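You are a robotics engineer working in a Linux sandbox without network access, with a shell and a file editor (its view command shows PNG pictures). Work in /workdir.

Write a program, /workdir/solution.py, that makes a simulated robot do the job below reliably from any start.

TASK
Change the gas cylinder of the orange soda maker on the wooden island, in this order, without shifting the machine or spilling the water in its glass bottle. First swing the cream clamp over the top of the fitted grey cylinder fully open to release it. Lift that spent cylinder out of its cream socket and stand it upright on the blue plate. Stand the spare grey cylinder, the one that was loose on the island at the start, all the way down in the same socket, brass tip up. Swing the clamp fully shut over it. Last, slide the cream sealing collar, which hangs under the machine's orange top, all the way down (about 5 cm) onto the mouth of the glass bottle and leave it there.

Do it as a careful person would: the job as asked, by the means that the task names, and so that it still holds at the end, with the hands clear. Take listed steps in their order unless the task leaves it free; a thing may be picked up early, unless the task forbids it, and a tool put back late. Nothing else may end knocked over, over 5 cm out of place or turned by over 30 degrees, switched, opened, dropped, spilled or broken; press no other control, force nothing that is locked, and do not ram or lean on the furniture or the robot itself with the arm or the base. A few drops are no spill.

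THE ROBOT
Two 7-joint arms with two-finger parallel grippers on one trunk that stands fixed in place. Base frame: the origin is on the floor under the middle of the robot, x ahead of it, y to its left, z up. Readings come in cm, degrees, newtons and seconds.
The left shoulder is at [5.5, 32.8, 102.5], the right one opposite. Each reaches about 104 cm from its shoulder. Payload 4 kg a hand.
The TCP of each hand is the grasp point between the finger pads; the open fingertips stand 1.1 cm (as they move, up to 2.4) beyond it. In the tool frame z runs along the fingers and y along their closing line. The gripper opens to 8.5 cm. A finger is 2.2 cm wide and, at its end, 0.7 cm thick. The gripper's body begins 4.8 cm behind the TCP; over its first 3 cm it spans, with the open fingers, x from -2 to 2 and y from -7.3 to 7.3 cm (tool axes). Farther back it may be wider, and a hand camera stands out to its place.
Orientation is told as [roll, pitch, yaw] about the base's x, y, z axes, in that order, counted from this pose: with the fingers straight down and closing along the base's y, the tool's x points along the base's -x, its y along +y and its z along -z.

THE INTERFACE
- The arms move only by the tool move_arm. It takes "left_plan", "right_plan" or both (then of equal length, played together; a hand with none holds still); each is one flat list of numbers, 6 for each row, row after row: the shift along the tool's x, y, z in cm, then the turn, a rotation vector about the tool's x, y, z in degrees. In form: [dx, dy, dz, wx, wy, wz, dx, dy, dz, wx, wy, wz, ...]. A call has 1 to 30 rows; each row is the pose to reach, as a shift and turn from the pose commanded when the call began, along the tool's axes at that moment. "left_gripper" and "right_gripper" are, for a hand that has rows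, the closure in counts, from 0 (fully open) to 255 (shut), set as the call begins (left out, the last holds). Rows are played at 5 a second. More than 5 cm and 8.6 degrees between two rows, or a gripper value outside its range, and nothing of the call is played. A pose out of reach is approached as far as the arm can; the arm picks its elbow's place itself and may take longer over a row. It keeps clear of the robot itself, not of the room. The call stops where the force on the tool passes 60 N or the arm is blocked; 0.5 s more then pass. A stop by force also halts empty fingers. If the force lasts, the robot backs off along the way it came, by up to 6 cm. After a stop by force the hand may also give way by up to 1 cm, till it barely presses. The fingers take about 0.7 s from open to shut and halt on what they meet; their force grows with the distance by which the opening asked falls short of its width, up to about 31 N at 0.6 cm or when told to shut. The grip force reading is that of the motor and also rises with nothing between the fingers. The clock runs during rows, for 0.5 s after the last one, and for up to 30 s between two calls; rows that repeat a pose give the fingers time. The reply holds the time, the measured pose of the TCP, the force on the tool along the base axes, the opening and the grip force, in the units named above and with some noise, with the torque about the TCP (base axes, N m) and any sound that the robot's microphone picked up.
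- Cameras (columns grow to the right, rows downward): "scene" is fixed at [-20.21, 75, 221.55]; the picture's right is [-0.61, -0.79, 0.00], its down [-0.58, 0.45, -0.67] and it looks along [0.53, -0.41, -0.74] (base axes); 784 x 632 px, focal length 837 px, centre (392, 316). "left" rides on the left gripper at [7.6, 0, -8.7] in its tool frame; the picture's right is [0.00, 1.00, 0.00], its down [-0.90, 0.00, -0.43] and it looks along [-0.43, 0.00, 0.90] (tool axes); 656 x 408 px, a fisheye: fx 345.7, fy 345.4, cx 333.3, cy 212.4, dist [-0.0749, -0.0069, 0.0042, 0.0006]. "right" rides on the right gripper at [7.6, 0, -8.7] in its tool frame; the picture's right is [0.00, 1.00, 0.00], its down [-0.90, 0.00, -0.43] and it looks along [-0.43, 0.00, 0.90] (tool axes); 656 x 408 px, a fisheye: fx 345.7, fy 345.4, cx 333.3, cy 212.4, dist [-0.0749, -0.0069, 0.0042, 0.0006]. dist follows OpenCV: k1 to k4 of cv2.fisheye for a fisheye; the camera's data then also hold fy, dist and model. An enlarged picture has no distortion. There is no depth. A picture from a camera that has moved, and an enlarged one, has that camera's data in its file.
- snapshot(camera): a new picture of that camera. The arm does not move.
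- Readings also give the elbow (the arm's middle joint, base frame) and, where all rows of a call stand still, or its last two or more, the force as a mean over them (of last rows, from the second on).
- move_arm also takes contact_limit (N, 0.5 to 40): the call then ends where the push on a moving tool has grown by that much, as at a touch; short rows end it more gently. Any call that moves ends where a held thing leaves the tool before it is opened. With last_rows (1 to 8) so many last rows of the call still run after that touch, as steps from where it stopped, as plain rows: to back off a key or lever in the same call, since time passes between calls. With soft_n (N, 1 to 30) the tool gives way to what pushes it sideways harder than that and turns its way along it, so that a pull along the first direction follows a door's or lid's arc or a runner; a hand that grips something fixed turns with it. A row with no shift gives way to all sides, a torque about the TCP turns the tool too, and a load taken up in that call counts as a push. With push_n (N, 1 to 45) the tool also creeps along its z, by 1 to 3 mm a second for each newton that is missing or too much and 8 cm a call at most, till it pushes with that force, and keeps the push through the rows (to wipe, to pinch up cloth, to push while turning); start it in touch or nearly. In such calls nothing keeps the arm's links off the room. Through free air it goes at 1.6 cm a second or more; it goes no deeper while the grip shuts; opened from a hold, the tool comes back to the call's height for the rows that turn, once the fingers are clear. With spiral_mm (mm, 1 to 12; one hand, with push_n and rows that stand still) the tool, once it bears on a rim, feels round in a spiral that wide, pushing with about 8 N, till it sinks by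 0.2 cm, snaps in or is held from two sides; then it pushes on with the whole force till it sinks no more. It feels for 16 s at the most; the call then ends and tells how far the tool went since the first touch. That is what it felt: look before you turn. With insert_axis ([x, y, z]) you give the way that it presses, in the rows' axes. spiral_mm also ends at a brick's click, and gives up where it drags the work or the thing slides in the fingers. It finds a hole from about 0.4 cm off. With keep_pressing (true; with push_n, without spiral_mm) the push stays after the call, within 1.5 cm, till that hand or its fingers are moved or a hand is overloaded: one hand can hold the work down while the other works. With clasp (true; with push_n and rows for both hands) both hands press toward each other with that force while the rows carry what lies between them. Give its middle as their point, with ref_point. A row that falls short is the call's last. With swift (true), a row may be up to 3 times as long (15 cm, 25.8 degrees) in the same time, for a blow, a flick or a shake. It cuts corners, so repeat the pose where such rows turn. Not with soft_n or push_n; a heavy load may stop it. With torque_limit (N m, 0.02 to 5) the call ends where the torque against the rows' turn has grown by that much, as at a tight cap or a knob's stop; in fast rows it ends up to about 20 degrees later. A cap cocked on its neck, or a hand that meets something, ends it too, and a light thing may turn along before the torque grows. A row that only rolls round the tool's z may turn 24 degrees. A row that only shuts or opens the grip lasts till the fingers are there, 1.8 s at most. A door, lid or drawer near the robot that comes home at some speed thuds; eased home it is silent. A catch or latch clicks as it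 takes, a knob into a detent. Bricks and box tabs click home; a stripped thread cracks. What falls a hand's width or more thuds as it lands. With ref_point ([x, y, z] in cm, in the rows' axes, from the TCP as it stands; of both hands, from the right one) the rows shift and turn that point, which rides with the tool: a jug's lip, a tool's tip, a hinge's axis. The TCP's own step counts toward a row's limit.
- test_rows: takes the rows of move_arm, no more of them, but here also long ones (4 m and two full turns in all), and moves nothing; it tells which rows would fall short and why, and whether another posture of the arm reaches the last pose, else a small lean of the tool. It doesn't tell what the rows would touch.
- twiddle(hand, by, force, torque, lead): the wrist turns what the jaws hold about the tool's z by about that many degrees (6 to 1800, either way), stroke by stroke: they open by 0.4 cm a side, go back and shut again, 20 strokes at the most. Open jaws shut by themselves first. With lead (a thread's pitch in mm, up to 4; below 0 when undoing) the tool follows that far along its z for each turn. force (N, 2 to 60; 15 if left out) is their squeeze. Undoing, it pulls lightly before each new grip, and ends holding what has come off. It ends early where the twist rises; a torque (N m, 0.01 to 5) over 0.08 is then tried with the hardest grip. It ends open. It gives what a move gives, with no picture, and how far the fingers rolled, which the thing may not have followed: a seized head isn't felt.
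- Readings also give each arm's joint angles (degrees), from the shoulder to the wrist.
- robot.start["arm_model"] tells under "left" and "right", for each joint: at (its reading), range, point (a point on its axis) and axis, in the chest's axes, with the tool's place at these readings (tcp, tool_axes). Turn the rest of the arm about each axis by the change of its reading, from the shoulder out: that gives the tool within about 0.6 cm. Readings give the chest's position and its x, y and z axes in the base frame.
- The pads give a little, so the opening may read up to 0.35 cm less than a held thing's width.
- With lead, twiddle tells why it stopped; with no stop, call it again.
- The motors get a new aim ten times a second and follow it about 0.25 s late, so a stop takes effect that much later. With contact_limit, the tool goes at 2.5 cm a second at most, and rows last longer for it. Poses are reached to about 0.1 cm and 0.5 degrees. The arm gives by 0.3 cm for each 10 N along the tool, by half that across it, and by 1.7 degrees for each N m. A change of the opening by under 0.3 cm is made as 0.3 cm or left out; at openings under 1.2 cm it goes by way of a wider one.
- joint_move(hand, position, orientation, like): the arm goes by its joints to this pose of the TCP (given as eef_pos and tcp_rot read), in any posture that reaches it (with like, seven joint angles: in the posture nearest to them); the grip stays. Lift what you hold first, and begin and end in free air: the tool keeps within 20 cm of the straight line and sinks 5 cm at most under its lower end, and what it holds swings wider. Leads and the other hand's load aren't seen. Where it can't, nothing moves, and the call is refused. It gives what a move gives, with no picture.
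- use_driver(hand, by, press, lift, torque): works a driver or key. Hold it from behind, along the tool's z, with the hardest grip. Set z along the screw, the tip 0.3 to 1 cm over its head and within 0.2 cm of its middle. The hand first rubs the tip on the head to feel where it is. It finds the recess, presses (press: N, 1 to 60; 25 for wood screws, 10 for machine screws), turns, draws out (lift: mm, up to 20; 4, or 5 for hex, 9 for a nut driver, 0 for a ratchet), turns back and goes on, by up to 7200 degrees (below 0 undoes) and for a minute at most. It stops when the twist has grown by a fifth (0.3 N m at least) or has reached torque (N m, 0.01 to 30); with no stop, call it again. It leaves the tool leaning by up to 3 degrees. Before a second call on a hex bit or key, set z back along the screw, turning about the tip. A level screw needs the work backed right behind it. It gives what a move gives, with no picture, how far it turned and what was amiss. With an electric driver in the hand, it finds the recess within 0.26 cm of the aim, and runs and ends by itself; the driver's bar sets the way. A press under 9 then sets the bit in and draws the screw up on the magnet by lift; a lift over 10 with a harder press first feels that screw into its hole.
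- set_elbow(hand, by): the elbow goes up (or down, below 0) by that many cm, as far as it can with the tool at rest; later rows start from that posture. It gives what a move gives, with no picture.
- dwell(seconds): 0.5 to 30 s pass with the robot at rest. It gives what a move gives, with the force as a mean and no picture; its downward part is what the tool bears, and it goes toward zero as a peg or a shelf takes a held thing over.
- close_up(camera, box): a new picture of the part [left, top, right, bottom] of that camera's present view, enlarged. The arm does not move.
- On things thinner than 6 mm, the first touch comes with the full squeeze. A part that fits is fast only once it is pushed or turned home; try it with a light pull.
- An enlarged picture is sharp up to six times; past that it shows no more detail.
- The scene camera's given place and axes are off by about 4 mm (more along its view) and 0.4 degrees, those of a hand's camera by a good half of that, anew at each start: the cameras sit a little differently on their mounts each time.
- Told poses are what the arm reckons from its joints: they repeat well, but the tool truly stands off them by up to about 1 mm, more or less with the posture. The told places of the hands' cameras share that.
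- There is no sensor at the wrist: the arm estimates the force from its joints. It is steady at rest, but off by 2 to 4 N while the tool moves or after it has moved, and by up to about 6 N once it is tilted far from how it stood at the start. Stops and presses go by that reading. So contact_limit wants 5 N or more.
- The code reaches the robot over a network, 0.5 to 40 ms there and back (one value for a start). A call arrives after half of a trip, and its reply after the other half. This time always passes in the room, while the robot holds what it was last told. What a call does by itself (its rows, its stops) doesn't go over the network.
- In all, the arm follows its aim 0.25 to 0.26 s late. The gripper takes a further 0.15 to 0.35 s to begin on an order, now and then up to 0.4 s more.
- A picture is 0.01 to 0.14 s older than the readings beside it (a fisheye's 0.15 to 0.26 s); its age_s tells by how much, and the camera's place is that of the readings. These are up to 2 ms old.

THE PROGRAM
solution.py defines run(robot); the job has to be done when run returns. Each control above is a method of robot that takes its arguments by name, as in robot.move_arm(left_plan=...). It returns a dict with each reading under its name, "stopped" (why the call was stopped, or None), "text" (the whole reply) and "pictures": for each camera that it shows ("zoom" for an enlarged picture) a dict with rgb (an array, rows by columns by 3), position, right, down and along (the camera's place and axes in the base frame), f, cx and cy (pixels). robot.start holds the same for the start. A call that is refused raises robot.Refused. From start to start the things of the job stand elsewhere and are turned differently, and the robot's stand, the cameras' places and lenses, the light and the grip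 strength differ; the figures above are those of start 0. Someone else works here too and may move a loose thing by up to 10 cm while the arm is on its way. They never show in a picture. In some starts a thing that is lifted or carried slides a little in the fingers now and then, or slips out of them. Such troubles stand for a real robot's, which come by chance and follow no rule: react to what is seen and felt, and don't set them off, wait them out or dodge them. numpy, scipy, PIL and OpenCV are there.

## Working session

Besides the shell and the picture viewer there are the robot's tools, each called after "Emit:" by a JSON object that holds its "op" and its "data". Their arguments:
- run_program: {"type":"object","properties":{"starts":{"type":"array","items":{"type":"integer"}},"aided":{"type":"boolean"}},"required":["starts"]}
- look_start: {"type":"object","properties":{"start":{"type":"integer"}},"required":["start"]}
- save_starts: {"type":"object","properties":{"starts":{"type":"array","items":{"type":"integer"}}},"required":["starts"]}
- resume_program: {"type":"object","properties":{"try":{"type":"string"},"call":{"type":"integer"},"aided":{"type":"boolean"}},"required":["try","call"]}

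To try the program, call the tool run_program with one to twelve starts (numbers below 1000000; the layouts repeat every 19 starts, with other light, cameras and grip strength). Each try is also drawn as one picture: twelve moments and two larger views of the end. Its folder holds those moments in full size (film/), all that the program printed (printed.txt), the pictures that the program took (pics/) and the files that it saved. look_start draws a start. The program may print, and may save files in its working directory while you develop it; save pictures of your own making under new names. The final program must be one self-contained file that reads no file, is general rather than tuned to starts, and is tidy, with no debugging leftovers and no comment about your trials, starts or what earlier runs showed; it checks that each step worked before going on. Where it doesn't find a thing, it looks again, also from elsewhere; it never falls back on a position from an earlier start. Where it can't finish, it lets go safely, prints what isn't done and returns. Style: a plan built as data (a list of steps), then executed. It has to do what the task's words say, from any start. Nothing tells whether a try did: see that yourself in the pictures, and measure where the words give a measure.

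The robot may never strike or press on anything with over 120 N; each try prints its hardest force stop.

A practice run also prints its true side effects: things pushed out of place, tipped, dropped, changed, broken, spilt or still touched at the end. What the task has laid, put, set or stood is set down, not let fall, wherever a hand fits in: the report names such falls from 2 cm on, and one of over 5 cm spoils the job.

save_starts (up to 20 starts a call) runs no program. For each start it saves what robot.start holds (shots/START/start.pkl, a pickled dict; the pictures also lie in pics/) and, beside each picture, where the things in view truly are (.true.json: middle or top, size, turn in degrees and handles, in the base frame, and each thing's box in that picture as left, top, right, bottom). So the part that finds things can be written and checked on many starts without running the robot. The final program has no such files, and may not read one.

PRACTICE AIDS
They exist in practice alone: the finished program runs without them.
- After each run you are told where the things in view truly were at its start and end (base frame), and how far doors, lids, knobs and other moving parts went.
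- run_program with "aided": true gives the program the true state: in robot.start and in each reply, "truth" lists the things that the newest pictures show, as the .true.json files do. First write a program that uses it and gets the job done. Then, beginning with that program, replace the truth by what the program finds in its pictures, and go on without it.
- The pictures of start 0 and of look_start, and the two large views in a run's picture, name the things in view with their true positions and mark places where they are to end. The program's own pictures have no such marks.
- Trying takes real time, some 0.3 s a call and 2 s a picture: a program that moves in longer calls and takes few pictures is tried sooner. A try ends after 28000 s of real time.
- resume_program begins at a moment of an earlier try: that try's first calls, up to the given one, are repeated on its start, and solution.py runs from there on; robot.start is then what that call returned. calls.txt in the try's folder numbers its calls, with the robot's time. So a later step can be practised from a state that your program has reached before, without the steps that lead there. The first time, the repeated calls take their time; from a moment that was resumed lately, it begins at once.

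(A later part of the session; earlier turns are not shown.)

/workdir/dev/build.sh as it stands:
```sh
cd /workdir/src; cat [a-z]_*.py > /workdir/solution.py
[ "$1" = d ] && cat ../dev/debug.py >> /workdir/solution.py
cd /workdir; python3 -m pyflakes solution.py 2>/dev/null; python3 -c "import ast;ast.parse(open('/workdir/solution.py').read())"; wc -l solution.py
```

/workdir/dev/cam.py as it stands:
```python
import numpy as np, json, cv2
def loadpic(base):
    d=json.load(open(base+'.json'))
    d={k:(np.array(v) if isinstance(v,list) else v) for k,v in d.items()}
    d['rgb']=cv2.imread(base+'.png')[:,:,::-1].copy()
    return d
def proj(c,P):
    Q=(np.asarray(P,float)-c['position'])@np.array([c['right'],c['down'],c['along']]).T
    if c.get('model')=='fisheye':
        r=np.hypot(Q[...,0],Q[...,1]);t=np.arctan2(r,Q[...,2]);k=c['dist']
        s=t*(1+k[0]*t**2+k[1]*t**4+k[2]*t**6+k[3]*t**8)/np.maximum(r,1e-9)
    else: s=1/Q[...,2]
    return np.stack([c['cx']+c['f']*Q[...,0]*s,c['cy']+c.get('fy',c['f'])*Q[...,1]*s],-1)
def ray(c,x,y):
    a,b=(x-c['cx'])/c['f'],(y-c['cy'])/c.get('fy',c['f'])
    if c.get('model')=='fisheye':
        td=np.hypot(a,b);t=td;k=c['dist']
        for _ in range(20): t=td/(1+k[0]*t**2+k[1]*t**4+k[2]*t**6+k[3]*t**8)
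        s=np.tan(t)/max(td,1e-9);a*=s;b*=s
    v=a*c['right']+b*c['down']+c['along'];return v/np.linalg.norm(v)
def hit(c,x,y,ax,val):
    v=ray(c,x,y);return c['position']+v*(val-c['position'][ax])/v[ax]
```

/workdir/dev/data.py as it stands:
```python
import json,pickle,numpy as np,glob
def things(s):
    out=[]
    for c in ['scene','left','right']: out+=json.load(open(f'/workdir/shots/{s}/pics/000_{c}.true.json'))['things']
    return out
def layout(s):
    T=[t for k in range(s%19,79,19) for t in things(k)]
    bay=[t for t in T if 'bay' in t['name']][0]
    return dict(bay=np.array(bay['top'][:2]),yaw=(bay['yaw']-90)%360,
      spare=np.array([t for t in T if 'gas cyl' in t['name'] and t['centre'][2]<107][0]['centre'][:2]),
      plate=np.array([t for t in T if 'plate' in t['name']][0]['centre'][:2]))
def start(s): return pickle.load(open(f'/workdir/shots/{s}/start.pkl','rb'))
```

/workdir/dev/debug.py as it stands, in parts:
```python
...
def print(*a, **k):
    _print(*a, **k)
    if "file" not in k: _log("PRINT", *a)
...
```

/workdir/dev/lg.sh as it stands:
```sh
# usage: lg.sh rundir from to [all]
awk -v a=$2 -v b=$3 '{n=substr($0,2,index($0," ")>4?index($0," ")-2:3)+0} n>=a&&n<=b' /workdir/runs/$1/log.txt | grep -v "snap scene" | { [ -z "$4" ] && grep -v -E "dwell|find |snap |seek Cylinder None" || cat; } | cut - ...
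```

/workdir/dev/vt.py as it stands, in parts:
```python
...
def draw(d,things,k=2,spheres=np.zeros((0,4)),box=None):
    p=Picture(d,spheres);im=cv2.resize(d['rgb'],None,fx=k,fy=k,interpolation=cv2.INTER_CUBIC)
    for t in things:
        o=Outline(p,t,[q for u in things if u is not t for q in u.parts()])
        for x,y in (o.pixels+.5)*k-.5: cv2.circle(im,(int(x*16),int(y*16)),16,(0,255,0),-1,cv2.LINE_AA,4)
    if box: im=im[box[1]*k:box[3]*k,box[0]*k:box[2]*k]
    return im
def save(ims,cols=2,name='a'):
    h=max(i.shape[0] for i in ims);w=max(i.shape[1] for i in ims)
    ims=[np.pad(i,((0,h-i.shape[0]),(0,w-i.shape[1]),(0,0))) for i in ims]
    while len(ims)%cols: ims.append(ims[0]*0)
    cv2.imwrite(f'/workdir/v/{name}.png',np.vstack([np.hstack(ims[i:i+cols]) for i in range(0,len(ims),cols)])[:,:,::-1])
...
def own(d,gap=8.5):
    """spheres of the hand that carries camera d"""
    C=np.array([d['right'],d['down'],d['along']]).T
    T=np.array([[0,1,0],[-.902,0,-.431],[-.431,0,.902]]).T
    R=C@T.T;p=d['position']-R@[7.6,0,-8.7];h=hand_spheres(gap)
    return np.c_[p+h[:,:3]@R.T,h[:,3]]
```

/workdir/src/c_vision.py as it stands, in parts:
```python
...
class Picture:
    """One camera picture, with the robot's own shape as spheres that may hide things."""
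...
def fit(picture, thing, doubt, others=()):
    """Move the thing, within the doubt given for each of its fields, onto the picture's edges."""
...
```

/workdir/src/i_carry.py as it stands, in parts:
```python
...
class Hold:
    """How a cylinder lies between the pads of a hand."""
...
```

Emit:
{"op": "run_program", "data": {"starts": [0,2,5], "aided": true}}

```text
start 0: the program ran to its end; ended at 450 s after 391 calls; force stops 0; side effects: none; picture: runs/014_start0/film.png
truly, at the start (base frame, cm): soda maker cylinder clamp middle [83.2, 28.3, 123.7], turned to -0.0 degrees (shut 0.0, open 100.0); soda gas cylinder middle [83.2, 28.6, 107.8], turned 0.0 degrees; side plate middle [40.4, 32.0, 92.1], turned 9.0 degrees; soda gas cylinder middle [75.7, 2.4, 106.0], turned -161.0 degrees; soda maker cylinder bay top [83.2, 28.6, 92.8], turned -180.0 degrees; soda maker sealing head middle [83.2, 41.8, 117.4], slid to 0.06 (shut 0.0, open 5.3)
truly, at the end (base frame, cm): soda maker cylinder clamp middle [83.2, 32.4, 128.7], turned to 100.0 degrees (shut 0.0, open 100.0); soda gas cylinder middle [83.2, 28.6, 107.8], turned 2.0 degrees; side plate middle [40.4, 32.0, 92.1], turned 9.0 degrees; soda gas cylinder middle [75.7, 2.4, 106.0], turned -161.0 degrees; soda maker cylinder bay top [83.2, 28.6, 92.8], turned 180.0 degrees; soda maker sealing head middle [83.2, 41.8, 117.4], slid to 0.04 (shut 0.0, open 5.3); soda maker gas button middle [83.2, 39.8, 124.8], slid to -0.0 (shut 0.0, open 0.3)
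truly, parts that move: soda maker cylinder clamp turns from 0 (shut) to 100 (open) degrees: -0 at the start, -0 to 100 on the way, 100 at the end; soda maker sealing head slides from 0 (shut) to 53 (open) mm: 0.6 at the start, 0.4 to 0.6 on the way, 0.4 at the end; soda maker gas button slides from 0 (shut) to 3 (open) mm: -0 at the start, -0 to -0 on the way, -0 at the end
Done: find the soda maker, the plate and the spare cylinder.
Done: swing the clamp open.
Trying again to stand the spent cylinder on the plate: the spent cylinder slipped or touched something.
Trying again to stand the spent cylinder on the plate: the spent cylinder slipped or touched something.
Trying again to stand the spent cylinder on the plate: the spent cylinder slipped or touched something.
Trying again to stand the spent cylinder on the plate: the spent cylinder slipped or touched something.
Trying again to stand the spent cylinder on the plate: the spent cylinder slipped or touched something.
Trying again to stand the spent cylinder on the plate: the spent cylinder slipped or touched something.
Trying again to stand the spent cylinder on the plate: the spent cylinder slipped or touched something.
Trying again to stand the spent cylinder on the plate: the spent cylinder slipped or touched something.
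Trying again to stand the spent cylinder on the plate: the spent cylinder slipped or touched something.
Trying again to stand the spent cylinder on the plate: the spent cylinder slipped or touched something.
Stopping: 10 attempts failed.
Not done: stand the spent cylinder on the plate; stand the spare cylinder in the socket; swing the clamp shut; slide the collar down onto the bottle; take the hands clear.
calls 391 t 450.4

start 2: the program ran to its end; ended at 2262 s after 2331 calls; force stops 0; side effects: none; picture: runs/014_start2/film.png
truly, at the start (base frame, cm): soda maker cylinder clamp middle [64.2, -25.1, 123.7], turned to -0.0 degrees (shut 0.0, open 100.0); soda gas cylinder middle [64.4, -24.9, 107.8], turned -45.0 degrees; side plate middle [57.7, 22.8, 92.1], turned -97.0 degrees; soda gas cylinder middle [49.1, -52.4, 106.0], turned 132.0 degrees; soda maker cylinder bay top [64.4, -24.9, 92.8], turned 135.0 degrees; soda maker sealing head middle [73.7, -15.6, 117.4], slid to 0.06 (shut 0.0, open 5.3); soda maker middle [69.3, -20.0, 107.7], turned 135.0 degrees; soda maker gas button middle [72.3, -17.0, 124.8], slid to -0.0 (shut 0.0, open 0.3); soda carafe middle [73.0, -16.3, 101.9], turned 180.0 degrees
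truly, at the end (base frame, cm): soda maker cylinder clamp middle [67.0, -22.3, 128.7], turned to 100.0 degrees (shut 0.0, open 100.0); soda gas cylinder middle [58.5, 21.8, 106.5], turned -14.0 degrees; side plate middle [57.7, 22.8, 92.1], turned -97.0 degrees; soda gas cylinder middle [55.8, -36.3, 106.0], turned 144.0 degrees; soda maker cylinder bay top [64.4, -24.9, 92.8], turned 135.0 degrees; soda maker sealing head middle [73.7, -15.6, 117.4], slid to 0.04 (shut 0.0, open 5.3); soda maker gas button middle [72.3, -17.0, 124.8], slid to -0.0 (shut 0.0, open 0.3)
truly, parts that move: soda maker cylinder clamp turns from 0 (shut) to 100 (open) degrees: -0 at the start, -0 to 100 on the way, 100 at the end; soda maker sealing head slides from 0 (shut) to 53 (open) mm: 0.6 at the start, 0.4 to 0.6 on the way, 0.4 at the end; soda maker gas button slides from 0 (shut) to 3 (open) mm: -0 at the start, -0 to -0 on the way, -0 at the end
Done: find the soda maker, the plate and the spare cylinder.
Done: swing the clamp open.
Done: stand the spent cylinder on the plate.
Stopping: 10 attempts failed.
Not done: stand the spare cylinder in the socket; swing the clamp shut; slide the collar down onto the bottle; take the hands clear.
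calls 2331 t 2261.8

start 5: the program ran to its end; ended at 567 s after 506 calls; force stops 0; side effects: none; picture: runs/014_start5/film.png
truly, at the start (base frame, cm): soda maker cylinder clamp middle [65.9, 31.9, 123.7], turned to -0.0 degrees (shut 0.0, open 100.0); soda gas cylinder middle [65.9, 32.2, 107.8], turned 0.0 degrees; side plate middle [19.3, 52.8, 92.1], turned 21.0 degrees; soda gas cylinder middle [56.1, 11.2, 106.0], turned -160.0 degrees; soda maker cylinder bay top [65.9, 32.2, 92.8], turned -180.0 degrees; soda maker sealing head middle [65.9, 45.4, 117.4], slid to 0.06 (shut 0.0, open 5.3); soda maker middle [65.9, 39.2, 107.7], turned -180.0 degrees; soda maker gas button middle [65.9, 43.4, 124.8], slid to -0.0 (shut 0.0, open 0.3); soda carafe middle [65.9, 44.4, 101.9], turned -135.0 degrees
truly, at the end (base frame, cm): soda maker cylinder clamp middle [65.9, 36.0, 128.7], turned to 100.0 degrees (shut 0.0, open 100.0); soda gas cylinder middle [65.8, 32.2, 107.8], turned -1.0 degrees; side plate middle [19.3, 52.8, 92.1], turned 21.0 degrees; soda gas cylinder middle [51.0, 41.9, 106.0], turned -148.0 degrees; soda maker cylinder bay top [65.9, 32.2, 92.8], turned 180.0 degrees; soda maker sealing head middle [65.9, 45.4, 117.4], slid to 0.04 (shut 0.0, open 5.3); soda maker gas button middle [65.9, 43.4, 124.8], slid to -0.0 (shut 0.0, open 0.3); soda maker middle [65.9, 39.2, 107.7], turned 180.0 degrees
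truly, parts that move: soda maker cylinder clamp turns from 0 (shut) to 100 (open) degrees: -0 at the start, -0 to 100 on the way, 100 at the end; soda maker sealing head slides from 0 (shut) to 53 (open) mm: 0.6 at the start, 0.4 to 0.6 on the way, 0.4 at the end; soda maker gas button slides from 0 (shut) to 3 (open) mm: -0 at the start, -0 to -0 on the way, -0 at the end
Done: find the soda maker, the plate and the spare cylinder.
Done: swing the clamp open.
Trying again to stand the spent cylinder on the plate: the spent cylinder slipped or touched something.
Trying again to stand the spent cylinder on the plate: the spent cylinder slipped or touched something.
Trying again to stand the spent cylinder on the plate: the spent cylinder slipped or touched something.
Trying again to stand the spent cylinder on the plate: the spent cylinder slipped or touched something.
Trying again to stand the spent cylinder on the plate: the spent cylinder slipped or touched something.
Trying again to stand the spent cylinder on the plate: the spent cylinder slipped or touched something.
Trying again to stand the spent cylinder on the plate: the spent cylinder slipped or touched something.
Trying again to stand the spent cylinder on the plate: the spent cylinder slipped or touched something.
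Trying again to stand the spent cylinder on the plate: the spent cylinder slipped or touched something.
Trying again to stand the spent cylinder on the plate: the spent cylinder slipped or touched something.
Stopping: 10 attempts failed.
Not done: stand the spent cylinder on the plate; stand the spare cylinder in the socket; swing the clamp shut; slide the collar down onto the bottle; take the hands clear.
calls 506 t 566.5
```

```bash
cd /workdir; grep -n -m3 "Trying" runs/014_start0/log.txt | cut -c1-100; N=$(grep -m1 "Trying" runs/014_start0/log.txt | cut -c2-4); sh dev/lg.sh 014_start0 $((N-22)) $((N+4)); echo; N=$(grep -m1 "Trying" runs/014_start5/log.txt | cut -c2-4); sh dev/lg.sh 014_start5 $((N-14)) $((N+2))
```

```text
181:[ 95  124.0] PRINT Trying again to stand the spent cylinder on the plate: the spent cylinder sli
242:[126  157.3] PRINT Trying again to stand the spent cylinder on the plate: the spent cylinder sli
303:[157  192.1] PRINT Trying again to stand the spent cylinder on the plate: the spent cylinder sli
[ 76  103.5] joint_move r   [76.72, 21.41, 111.88] [104.4, 89.9, -27.7] F [0.9, 1.6, -3.7] gap 8.51 q [ 32  51   0  72  27 -36 -22] 
[ 77  105.6] move_arm r 8 {'right_gripper': 0} [76.72, 21.39, 111.87] [104.0, 89.9, -28.1] F [0.9, 1.8, -3.7] gap 8.51 q [ 32  51   0  72  27 -36 -22] 
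[ 81  109.5] move_arm r 10 {'contact_limit': 8.0} [79.58, 24.86, 111.77] [-67.8, 90.0, 160.2] F [1.8, 3.5, -4.6] gap 8.51 q [ 32  57  -2  60  31 -29 -26] 
[ 85  113.9] move_arm r 12 {'contact_limit': 8.0} [83.34, 28.77, 111.83] [-59.5, 90.0, 168.5] F [0.3, 2.8, -4.2] gap 8.51 q [ 32  66  -7  39  44 -18 -36] 
[ 89  118.0] move_arm r 8 {'right_gripper': 255} [83.32, 28.76, 111.83] [-87.2, 90.0, 140.7] F [2.2, 2.0, -3.7] gap 5.97 q [ 32  66  -7  40  44 -18 -36] 
[ 91  119.0]     way -33 cost 101 [83.24 28.98 96.8 ] 48 > [40.2  32.21 94.1 ] 60 room 1.2 0.0s
[ 92  123.0] move_arm r 12  [83.75, 29.09, 111.9] [-13.8, 88.1, -145.9] F [-1.3, 2.5, -7.7] gap 5.97 q [ 31  67 -12  36  55 -14 -43] ['stops so far: 1', 'stopped in row 12 (right hand): the arm was blocked; the commanded pose is now the measured one'
[ 94  124.0]     check hold (19.03 0.00 0.11 -0.20) last (19.16 -1.08 0.05 -0.18) foot [83.16 28.95 92.88] unloaded -3.9 0.1s
[ 95  124.0] PRINT Trying again to stand the spent cylinder on the plate: the spent cylinder slipped or touched something.
[ 97  125.3]     check hold (19.03 0.00 0.11 -0.20) last (19.17 -1.13 0.05 -0.17) foot [83.18 28.97 92.88] unloaded -3.9 0.1s
[ 98  127.1] move_arm r 6 {'contact_limit': 8.0} [83.32, 28.74, 111.84] [-30.4, 90.0, -162.5] F [1.3, 1.9, -6.0] gap 5.97 q [ 32  66  -8  39  44 -18 -35] ['stops so far: 1']
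[ 99  129.6] move_arm r 8 {'right_gripper': 0} [83.31, 28.76, 111.92] [-27.3, 90.0, -159.3] F [0.9, 1.9, -3.7] gap 8.47 q [ 32  66  -8  39  44 -18 -35] ['stops so far: 1']

[195  214.6] move_arm r 10 {'contact_limit': 8.0} [65.86, 26.89, 111.75] [159.1, 90.0, 69.4] F [0.3, -0.4, 1.1] gap 8.47 q [ 26  62   0  48  81 -66 -68] 
[199  218.9] move_arm r 12 {'contact_limit': 8.0} [65.86, 32.3, 111.82] [-176.3, 90.0, 93.4] F [1.1, -0.1, 1.7] gap 8.47 q [ 30  66   1  38  82 -61 -74] 
[203  223.1] move_arm r 8 {'right_gripper': 255} [65.84, 32.27, 111.82] [123.7, 90.0, 33.5] F [3.7, 0.6, 1.1] gap 5.97 q [ 30  66   0  38  81 -61 -74] 
[205  224.1]     way -33 cost 116 [65.78 32.24 96.8 ] 90 > [19.25 53.54 94.1 ] 108 room 1.2 0.0s
[206  228.2] move_arm r 12  [66.28, 32.57, 111.89] [-55.7, 88.3, -145.8] F [0.8, -1.6, -4.2] gap 5.97 q [ 30  67   2  35  83 -61 -78] ['stops so far: 1', 'stopped in row 12 (right hand): the arm was blocked; the commanded pose is now the measured one
[208  229.2]     check hold (19.02 -0.00 -0.03 -0.06) last (19.08 -0.71 0.06 -0.06) foot [65.76 32.23 92.88] unloaded 1.3 0.1s
[209  229.2] PRINT Trying again to stand the spent cylinder on the plate: the spent cylinder slipped or touched something.
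[211  230.6]     check hold (19.02 -0.00 -0.03 -0.06) last (19.08 -0.62 0.07 -0.06) foot [65.76 32.23 92.88] unloaded 1.3 0.1s
```

```bash
cd /workdir; N=$(grep -m1 "Done: swing" runs/014_start2/log.txt | cut -c2-4); W=215 sh dev/lg.sh 014_start2 $((N+22)) $((N+150)) | grep -v "joint_move\|route"
```

```text
[103  124.2] move_arm r 8 {'right_gripper': 0} [56.59, -30.92, 111.78] [-140.4, 90.0, 75.6] F [0.3, 0.8, 1.8] gap 8.51 q [-32  25   0 132  70 -82 -22] 
[107  128.6] move_arm r 11 {'contact_limit': 8.0} [59.97, -27.86, 111.8] [-137.3, 90.0, 78.8] F [0.2, 0.6, -1.3] gap 8.51 q [-26  26  -3 129  63 -77 -22] 
[111  134.0] move_arm r 13 {'contact_limit': 8.0} [64.49, -24.58, 111.79] [-145.5, 90.0, 70.5] F [1.3, -0.7, -1.0] gap 8.51 q [-20  29  -5 123  56 -71 -22] 
[115  138.2] move_arm r 8 {'right_gripper': 255} [64.57, -24.69, 111.9] [171.3, 90.0, 27.1] F [1.6, -3.4, 1.3] gap 5.89 q [-20  29  -5 123  56 -71 -22] 
[117  139.2]     way -33 cost 112 [ 64.34 -24.48  96.8 ] 36 > [57.58 23.36 94.1 ] 66 room 1.0 0.0s
[118  142.9] move_arm r 12  [64.51, -24.59, 115.75] [-95.0, 90.0, 121.0] F [-0.8, 0.0, -10.6] gap 5.89 q [-21  23  -6 121  58 -67 -29] 
[120  143.9]     check hold (19.10 -0.00 -0.06 -0.31) last (19.22 -0.00 -0.05 -0.28) foot [ 64.32 -24.4   96.68] unloaded 1.3 0.1s
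[122  148.0] move_arm r 11 {'contact_limit': 7.0} [57.39, -22.24, 115.93] [-54.4, 90.0, 173.1] F [1.1, -0.9, -9.9] gap 5.89 q [-26  21  -6 124  73 -76 -32] 
[124  149.0]     check hold (19.10 -0.00 -0.06 -0.31) last (19.23 0.03 -0.02 -0.30) foot [ 57.15 -22.09  96.79] unloaded 1.3 0.1s
[126  153.3] move_arm r 14 {'contact_limit': 7.0} [53.28, -16.88, 111.6] [-27.8, 89.8, -149.3] F [1.6, -1.9, -11.5] gap 5.89 q [-24  27  -8 127  79 -80 -25] 
[128  154.3]     check hold (19.12 -0.69 -0.06 -0.28) last (19.21 -0.26 -0.05 -0.28) foot [ 52.83 -17.04  92.51] unloaded 1.3 0.1s
[130  158.5] move_arm r 11 {'contact_limit': 7.0} [52.2, -8.68, 111.6] [159.5, 89.4, 44.8] F [0.6, -0.9, -11.5] gap 5.89 q [-16  29 -13 126  74 -77 -23] 
[131  159.3] set_elbow r   [52.21, -8.72, 111.61] [158.3, 89.4, 43.5] F [0.8, -0.9, -11.3] gap 5.89 q [-16  29 -13 126  74 -77 -23] ['right hand out of reach, approached as far as the arm can: row 1']
[133  160.4]     check hold (19.12 -0.69 -0.06 -0.28) last (19.26 -0.70 -0.03 -0.23) foot [51.98 -8.74 92.48] unloaded 1.3 0.1s
[135  165.0] move_arm r 13 {'contact_limit': 7.0} [54.48, 0.16, 111.74] [-160.8, 88.8, 85.4] F [0.3, 0.4, -11.0] gap 5.89 q [ -4  32 -16 121  62 -69 -21] 
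[136  165.8] set_elbow r   [54.53, 0.14, 111.69] [-160.9, 88.9, 85.2] F [0.6, 0.6, -11.7] gap 5.89 q [ -4  32 -16 121  62 -69 -21] ['right hand out of reach, approached as far as the arm can: row 1']
[138  166.9]     check hold (19.12 -0.69 -0.06 -0.28) last (19.23 -0.43 -0.02 -0.24) foot [54.18  0.35 92.58] unloaded 1.3 0.1s
[140  171.2] move_arm r 13 {'contact_limit': 7.0} [57.0, 7.47, 113.19] [176.5, 89.4, 62.7] F [0.7, -1.0, -11.3] gap 5.89 q [  4  33 -19 112  56 -60 -22] 
[141  172.7] set_elbow r   [57.03, 7.42, 113.17] [174.3, 89.4, 60.4] F [1.5, -1.9, -11.7] gap 5.89 q [  5  33 -18 112  56 -61 -22] ['right hand out of reach, approached as far as the arm can: row 1']
[143  173.7]     check hold (19.12 -0.69 -0.06 -0.28) last (19.23 -0.52 -0.04 -0.24) foot [56.76  7.44 94.06] unloaded 1.3 0.1s
[145  179.3] move_arm r 12 {'contact_limit': 7.0} [57.26, 17.16, 113.22] [-178.0, 89.5, 67.6] F [1.6, 0.1, -11.4] gap 5.89 q [ 16  37 -20 104  43 -52 -17] 
[146  180.4] set_elbow r   [57.27, 17.17, 113.19] [-177.0, 89.4, 68.6] F [2.3, -1.9, -10.8] gap 5.89 q [ 24  36  -9 105  44 -56 -22] ['right hand out of reach, approached as far as the arm can: row 1']
[148  181.5]     check hold (19.12 -0.69 -0.06 -0.28) last (19.25 -0.63 -0.04 -0.23) foot [56.97 17.1  94.08] unloaded 1.3 0.1s
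[150  185.7] move_arm r 10 {'contact_limit': 7.0} [57.87, 23.27, 113.33] [-168.7, 89.2, 77.4] F [1.5, -1.0, -11.4] gap 5.89 q [ 30  39  -9  97  40 -51 -22] 
[151  186.5] set_elbow r   [57.86, 23.28, 113.35] [-171.1, 89.1, 74.9] F [1.1, -0.7, -10.9] gap 5.89 q [ 30  39  -9  97  39 -51 -22] ['right hand out of reach, approached as far as the arm can: row 1']
[153  187.5]     check hold (19.12 -0.69 -0.06 -0.28) last (19.25 -0.64 -0.05 -0.24) foot [57.57 23.41 94.23] unloaded 1.3 0.1s
[156  188.9]     check hold (19.12 -0.69 -0.06 -0.28) last (19.25 -0.68 -0.05 -0.24) foot [57.56 23.41 94.23] unloaded 1.3 0.1s
[158  191.8] move_arm r 6 {'contact_limit': 7.0} [58.44, 22.03, 111.73] [160.2, 89.2, 46.2] F [-0.6, 0.3, -11.0] gap 5.89 q [ 28  40  -9  98  40 -53 -21] 
[159  194.5] move_arm r 11 {'contact_limit': 6.0} [58.41, 21.92, 110.66] [172.7, 89.3, 58.8] F [-0.1, 0.6, -6.6] gap 5.89 q [ 28  42  -9  98  40 -54 -20] ["stopped in row 11 (right hand): the force on the tool chang
[161  195.5]     check hold (19.12 -0.69 -0.06 -0.28) last (19.22 -0.69 -0.03 -0.24) foot [58.15 21.96 91.54] unloaded 1.3 0.1s
[162  196.8] move_arm r 3  [58.43, 21.93, 110.66] [175.4, 89.4, 61.5] F [-0.4, 1.0, -5.2] gap 5.89 q [ 28  42  -9  98  40 -54 -20] 
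[163  197.9] move_arm r 3  [58.42, 21.93, 110.66] [173.2, 89.4, 59.3] F [0.6, 1.1, -2.8] gap 5.89 q [ 28  42  -9  98  40 -54 -20] 
[165  198.9]     check hold (19.12 -0.69 -0.06 -0.28) last (19.23 -0.70 -0.04 -0.24) foot [58.15 21.95 91.54] unloaded 1.3 0.1s
[166  202.9] move_arm r 8 {'right_gripper': 0} [58.45, 21.95, 110.45] [176.3, 89.5, 62.3] F [0.2, -0.1, 0.9] gap 8.51 q [ 28  42  -9  98  40 -54 -20] 
[167  205.7] move_arm r 11  [54.37, 12.76, 110.17] [174.9, 89.5, 60.9] F [0.1, 0.1, -0.6] gap 8.51 q [ 20  35  -8 115  44 -65 -17] 
[170  206.7] PRINT Done: stand the spent cylinder on the plate.
[170  206.7]     way 33 cost 167 [ 49.   -52.23  92.5 ] -48 > [ 64.41 -24.57  96.8 ] 6 room 0.9 0.0s
[170  206.7]     way -33 cost 102 [ 49.   -52.23  92.5 ] 36 > [ 64.41 -24.57  96.8 ] 42 room 0.9 0.0s
[194  236.3] move_arm r 8 {'right_gripper': 0} [40.92, -58.12, 110.0] [-3.9, 89.9, -147.9] F [-1.1, -0.2, -0.2] gap 8.51 q [ -77   38    0  106  109 -103  -34] 
[198  240.5] move_arm r 11 {'contact_limit': 8.0} [44.59, -55.41, 109.98] [-4.4, 89.9, -148.4] F [-0.2, -1.3, -1.9] gap 8.51 q [-73  37  -2 109 105 -99 -33] 
[202  245.1] move_arm r 13 {'contact_limit': 8.0} [49.19, -52.07, 110.03] [-131.3, 89.7, 84.8] F [-0.3, 0.3, -0.3] gap 8.51 q [-67  36  -4 112 100 -93 -32] 
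[206  249.1] move_arm r 8 {'right_gripper': 255} [49.22, -52.11, 110.05] [-136.8, 89.9, 79.1] F [0.3, -1.7, 0.6] gap 5.96 q [-67  36  -4 112  99 -93 -32] 
[208  250.2]     way -33 cost 99 [ 49.02 -51.84  92.5 ] 36 > [ 64.41 -24.57  96.8 ] 42 room 1.4 0.1s
[209  253.7] move_arm r 5  [49.15, -52.01, 111.52] [-150.3, 89.7, 65.6] F [0.2, 0.6, -13.0] gap 5.96 q [-67  34  -4 112  99 -94 -34] 
[211  254.7]     check hold (19.05 -0.07 -0.01 -0.31) last (19.19 0.78 0.15 -0.31) foot [ 48.99 -51.73  92.45] unloaded 0.6 1.1s
[213  260.2] move_arm r 12 {'contact_limit': 7.0} [51.79, -43.58, 111.52] [30.7, 90.0, -113.0] F [-0.6, -0.2, -11.8] gap 5.92 q [-60  30  -8 122  92 -86 -29] 
[215  261.2]     check hold (19.05 -0.07 -0.01 -0.31) last (19.19 0.49 0.15 -0.31) foot [ 51.57 -43.39  92.45] unloaded 0.6 1.1s
```

```bash
cd /workdir; W=200 sh dev/lg.sh 014_start2 222 285 | grep -v "joint_move\|route"; sh dev/lg.sh 014_start2 236 246 all | grep "snap right" | cut -c1-200
```

```text
[222  274.1] move_arm r 15 {'contact_limit': 7.0} [60.17, -30.01, 115.91] [-178.3, 88.0, 43.8] F [-0.3, -0.9, -11.3] gap 5.92 q [-43  26 -18 119  76 -74 -32] 
[223  274.9] set_elbow r   [60.15, -30.05, 115.92] [-179.5, 88.0, 42.6] F [-0.2, -0.8, -11.3] gap 5.92 q [-43  26 -18 119  76 -74 -32] ['right hand out of reach, approached as far as the arm can: row 
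[225  276.0]     check hold (19.11 -4.25 -0.31 -0.34) last (19.20 -3.65 -0.18 -0.34) foot [ 59.14 -30.5   96.81] unloaded 0.6 0.8s
[227  280.5] move_arm r 14 {'contact_limit': 7.0} [64.8, -24.54, 115.94] [-178.5, 85.8, 43.4] F [-1.4, 1.0, -11.9] gap 5.92 q [-34  30 -21 116  65 -68 -26] 
[228  282.1] set_elbow r   [64.83, -24.62, 115.93] [-179.0, 85.8, 42.8] F [0.0, -0.2, -11.4] gap 5.92 q [-34  30 -20 116  65 -69 -26] ['right hand out of reach, approached as far as the arm can: row 1
[230  283.1]     check hold (19.12 -3.12 -0.21 -0.30) last (19.21 -2.53 -0.08 -0.30) foot [ 64.74 -24.27  96.79] unloaded 0.6 1.0s
[232  285.5] move_arm r 3 {'contact_limit': 7.0} [64.74, -24.6, 115.63] [177.5, 86.7, 39.4] F [2.1, 0.5, -11.7] gap 5.92 q [-34  30 -20 116  66 -68 -26] 
[233  287.3] move_arm r 23 {'contact_limit': 6.0} [64.7, -24.63, 115.04] [177.3, 86.6, 39.2] F [0.5, 1.1, -9.3] gap 5.92 q [-34  31 -20 117  66 -69 -25] ["stopped in row 6 (right hand): the force on t
[235  288.3]     check hold (19.12 -3.12 -0.21 -0.30) last (19.21 -2.56 -0.06 -0.29) foot [ 64.45 -24.52  95.91] unloaded 0.6 1.1s
[236  290.6] move_arm r 3  [64.85, -24.64, 115.68] [177.3, 87.2, 39.2] F [0.0, -0.9, -13.4] gap 5.92 q [-34  30 -20 116  66 -67 -27] 
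[238  291.6]     check hold (19.10 -2.21 -0.14 -0.32) last (19.19 -1.61 -0.01 -0.32) foot [ 64.72 -24.4   96.57] unloaded 0.6 1.0s
[240  294.0] move_arm r 3 {'contact_limit': 7.0} [65.0, -24.48, 115.64] [-172.6, 87.4, 49.2] F [0.1, -1.3, -13.7] gap 5.92 q [-33  30 -20 116  66 -67 -28] 
[241  295.8] move_arm r 24 {'contact_limit': 6.0} [65.02, -24.43, 115.05] [-170.3, 87.5, 52.0] F [-0.2, -1.5, -9.0] gap 5.92 q [-33  30 -20 116  66 -67 -27] ["stopped in row 6 (right hand): the force 
[243  296.8]     check hold (19.11 -1.39 -0.09 -0.30) last (19.20 -0.79 0.04 -0.30) foot [ 64.92 -23.92  95.94] unloaded 0.6 1.0s
[244  299.1] move_arm r 4  [65.13, -24.02, 115.72] [161.1, 88.9, 23.3] F [0.8, 0.5, -11.2] gap 5.92 q [-33  28 -20 115  67 -65 -30] 
[246  300.2]     check hold (19.10 -0.77 -0.06 -0.29) last (19.19 -0.17 0.07 -0.29) foot [ 65.08 -23.96  96.63] unloaded 0.6 1.1s
[248  303.3] move_arm r 6 {'contact_limit': 7.0} [64.37, -25.0, 115.65] [-172.0, 89.2, 50.2] F [2.6, -1.4, -12.2] gap 5.92 q [-34  28 -19 116  69 -66 -30] 
[249  305.0] move_arm r 24 {'contact_limit': 6.0} [64.36, -24.96, 115.05] [-173.8, 89.1, 48.4] F [2.9, -0.1, -9.1] gap 5.92 q [-34  29 -19 116  68 -66 -29] ["stopped in row 6 (right hand): the force o
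[251  306.0]     check hold (19.10 -0.77 -0.06 -0.29) last (19.19 -0.06 0.09 -0.28) foot [ 64.13 -24.74  95.95] unloaded 0.6 1.1s
[252  308.3] move_arm r 3  [64.42, -24.89, 115.7] [-171.6, 89.1, 50.6] F [0.5, -0.7, -12.5] gap 5.92 q [-34  28 -20 116  68 -66 -30] 
[254  309.3]     check hold (19.07 0.89 0.15 -0.35) last (19.16 1.48 0.28 -0.35) foot [ 64.7  -24.1   96.62] unloaded 0.6 1.0s
[256  311.9] move_arm r 4 {'contact_limit': 7.0} [64.4, -24.58, 115.63] [16.4, 89.0, -121.4] F [0.6, -1.2, -12.2] gap 5.92 q [-34  27 -19 115  70 -64 -32] 
[257  313.8] move_arm r 24 {'contact_limit': 6.0} [64.49, -24.58, 114.99] [14.2, 89.0, -123.6] F [0.6, 0.7, -8.1] gap 5.92 q [-34  28 -19 116  69 -64 -31] ["stopped in row 7 (right hand): the force on
[259  314.8]     check hold (19.10 -2.72 -0.14 -0.27) last (19.19 -2.12 -0.01 -0.27) foot [ 63.36 -25.35  95.94] unloaded 0.6 0.9s
[260  317.5] move_arm r 6  [63.56, -25.45, 115.69] [-171.7, 87.2, 50.4] F [2.0, 0.4, -11.2] gap 5.92 q [-36  29 -20 118  68 -69 -28] 
[262  318.5]     check hold (19.13 -0.10 -0.03 -0.24) last (19.23 0.49 0.10 -0.24) foot [ 63.95 -24.63  96.61] unloaded 0.6 1.1s
[264  321.6] move_arm r 6 {'contact_limit': 7.0} [64.68, -25.14, 115.67] [-121.6, 90.0, 100.6] F [-0.7, 0.5, -12.7] gap 5.92 q [-34  28 -19 115  70 -65 -32] 
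[265  323.4] move_arm r 24 {'contact_limit': 6.0} [64.66, -25.14, 115.05] [-164.1, 90.0, 58.0] F [0.4, -0.1, -9.0] gap 5.92 q [-34  28 -19 116  69 -65 -30] ["stopped in row 6 (right hand): the force o
[267  324.4]     check hold (19.12 -0.80 -0.06 -0.31) last (19.21 -0.20 0.06 -0.31) foot [ 64.2  -25.13  95.93] unloaded 0.6 0.1s
[268  325.6] move_arm r 3  [64.49, -25.36, 115.69] [167.0, 89.3, 29.1] F [0.2, -1.9, -12.9] gap 5.92 q [-35  28 -19 115  69 -66 -31] 
[270  326.6]     check hold (19.12 -0.80 -0.06 -0.31) last (19.21 -0.62 0.08 -0.28) foot [ 64.24 -25.22  96.55] unloaded 0.6 0.1s
[272  329.0] move_arm r 4 {'contact_limit': 7.0} [64.25, -24.6, 115.73] [-178.4, 88.8, 43.7] F [1.8, -0.9, -12.1] gap 5.92 q [-34  28 -20 116  68 -66 -29] 
[273  330.9] move_arm r 24 {'contact_limit': 6.0} [64.3, -24.66, 115.06] [-176.7, 88.7, 45.4] F [2.2, -2.2, -8.2] gap 5.92 q [-34  29 -20 117  67 -67 -28] ["stopped in row 7 (right hand): the force on
[275  331.9]     check hold (19.10 -1.50 -0.07 -0.31) last (19.19 -0.90 0.06 -0.31) foot [ 63.91 -24.56  95.96] unloaded 0.6 1.0s
[276  334.1] move_arm r 3  [64.16, -24.77, 115.7] [179.1, 88.4, 41.2] F [1.6, -0.7, -11.0] gap 5.92 q [-34  28 -20 117  68 -67 -29] 
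[278  335.1]     check hold (19.10 -1.50 -0.07 -0.31) last (19.20 -0.97 0.05 -0.26) foot [ 63.95 -24.56  96.63] unloaded 0.6 1.0s
[280  337.7] move_arm r 4 {'contact_limit': 7.0} [65.02, -24.87, 115.58] [179.4, 88.4, 41.5] F [2.7, 0.2, -10.7] gap 5.92 q [-34  29 -20 115  68 -66 -29] 
[281  339.4] move_arm r 23 {'contact_limit': 6.0} [65.04, -24.84, 115.06] [-171.6, 88.6, 50.4] F [1.0, 0.4, -8.1] gap 5.92 q [-34  30 -20 115  68 -66 -29] ["stopped in row 6 (right hand): the force on
[283  340.4]     check hold (19.10 -1.50 -0.07 -0.31) last (19.20 -0.43 0.07 -0.25) foot [ 64.71 -24.63  95.96] unloaded 0.6 0.1s
[284  341.6] move_arm r 3  [64.94, -24.86, 115.71] [-178.6, 88.5, 43.4] F [0.4, -0.4, -11.7] gap 5.92 q [-34  29 -20 115  68 -66 -30] 
[238  291.6]   snap right clamp 100.0 cyl[58.5, 21.8, 106.5]/0 plate[57.7, 22.8, 92.1] cyl[64.9, -24.7, 111.6]/2 bay[64.4, -24.9, 92.8] collar 0.05
[243  296.8]   snap right clamp 100.0 cyl[58.5, 21.8, 106.5]/0 plate[57.7, 22.8, 92.1] cyl[65.0, -24.4, 111.0]/2 bay[64.4, -24.9, 92.8] collar 0.05
[246  300.2]   snap right clamp 100.0 cyl[58.5, 21.8, 106.5]/0 plate[57.7, 22.8, 92.1] cyl[65.1, -24.2, 111.7]/1 bay[64.4, -24.9, 92.8] collar 0.05
```

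```bash
cd /workdir; sh dev/build.sh; ls runs/014_start2/pics | grep right.png | sed -n '28,46p' | tr '\n' ' '; grep -n "snapshot" runs/014_start2/calls.txt | sed -n '1,3p'; sed -n '205,212p' runs/014_start2/calls.txt | cut -c1-150; grep -c . runs/014_start2/calls.txt; du -sh runs; df -h /workdir | tail -1
```

```text
1524 solution.py
1034_right.png 1037_right.png 1042_right.png 1046_right.png 1050_right.png 1054_right.png 1058_right.png 1061_right.png 1066_right.png 106_right.png 1070_right.png 1074_right.png 1078_right.png 1081_right.png 1086_right.png 1091_right.png 1096_right.png 1099_right.png 1104_right.png 18:18 27.8 s snapshot
20:20 28.9 s snapshot
22:22 30.0 s snapshot
205 246.1 s snapshot
206 249.1 s move_arm
207 250.2 s dwell
208 250.2 s snapshot
209 253.7 s move_arm
210 254.7 s dwell
211 254.7 s snapshot
212 255.8 s snapshot
2331
925M	runs
/dev/vda        252G  2.7G   79G   4% /
```

```bash
cd /workdir; ls runs/014_start2/pics | grep right.png | sort -n | sed -n '24,46p' | tr '\n' ' '; cat >> dev/vt.py <<'E'
def tool(d):
    C=np.array([d['right'],d['down'],d['along']]).T
    T=np.array([[0,1,0],[-.902,0,-.431],[-.431,0,.902]]).T
    R=C@T.T;return d['position']-R@[7.6,0,-8.7],R
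class FH:
    def __init__(s,d): s.position,s.axes=tool(d)
def pics(run,cam): return sorted((f[:-4] for f in glob.glob(f'/workdir/runs/{run}/pics/*_{cam}.png')),key=lambda f:int(f.split('/')[-1].split('_')[0]))
def call_pics(run):
    """picture file for each snapshot call number"""
    calls=[int(l.split()[0]) for l in open(f'/workdir/runs/{run}/calls.txt') if 'snapshot' in l or 'close_up' in l]
    fs=sorted((f[:-4] for f in glob.glob(f'/workdir/runs/{run}/pics/*.png') if '/000_' not in f),key=lambda f:int(f.split('/')[-1].split('_')[0]))
    return dict(zip(calls,fs))
E
cat > dev/t.py <<'E'
from vt import *
C=call_pics('014_start2');ims=[]
for n in (117,208,225,254):
    d=loadpic(C[n]);P=Picture(d,own(d,5.9));h=Hold(FH(d),19.1,0,0,-.3)
    f=fit(P,h,Hold.DOUBT);print(C[n],f.thing.height,f.thing.tilt,f.thing.depth,f.thing.aside,f.hits,f.misses)
    ims.append(draw(d,[f.thing],2,own(d,5.9),(170,0,490,300)))
save(ims)
E
cd dev; python3 t.py
```

```text
123_right.png 127_right.png 131_right.png 135_right.png 139_right.png 144_right.png 149_right.png 154_right.png 159_right.png 164_right.png 167_right.png 172_right.png 176_right.png 181_right.png 184_right.png 188_right.png 193_right.png 199_right.png 203_right.png 208_right.png 212_right.png 216_right.png 220_right.png /workdir/runs/014_start2/pics/127_right 19.12734383918685 0.2956582700239354 -0.06408572579143135 -0.2227295513406102 87 23
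/workdir/runs/014_start2/pics/220_right 19.090452011385544 0.8262423599570613 0.10121922413964768 -0.22838770929193639 69 43
/workdir/runs/014_start2/pics/237_right 19.109830451677734 -3.383543089448627 -0.22262125293160354 -0.24775694426674083 84 35
/workdir/runs/014_start2/pics/266_right 19.0942699031165 0.13428499807275524 0.1452038675355483 -0.25119957546296606 71 38
```

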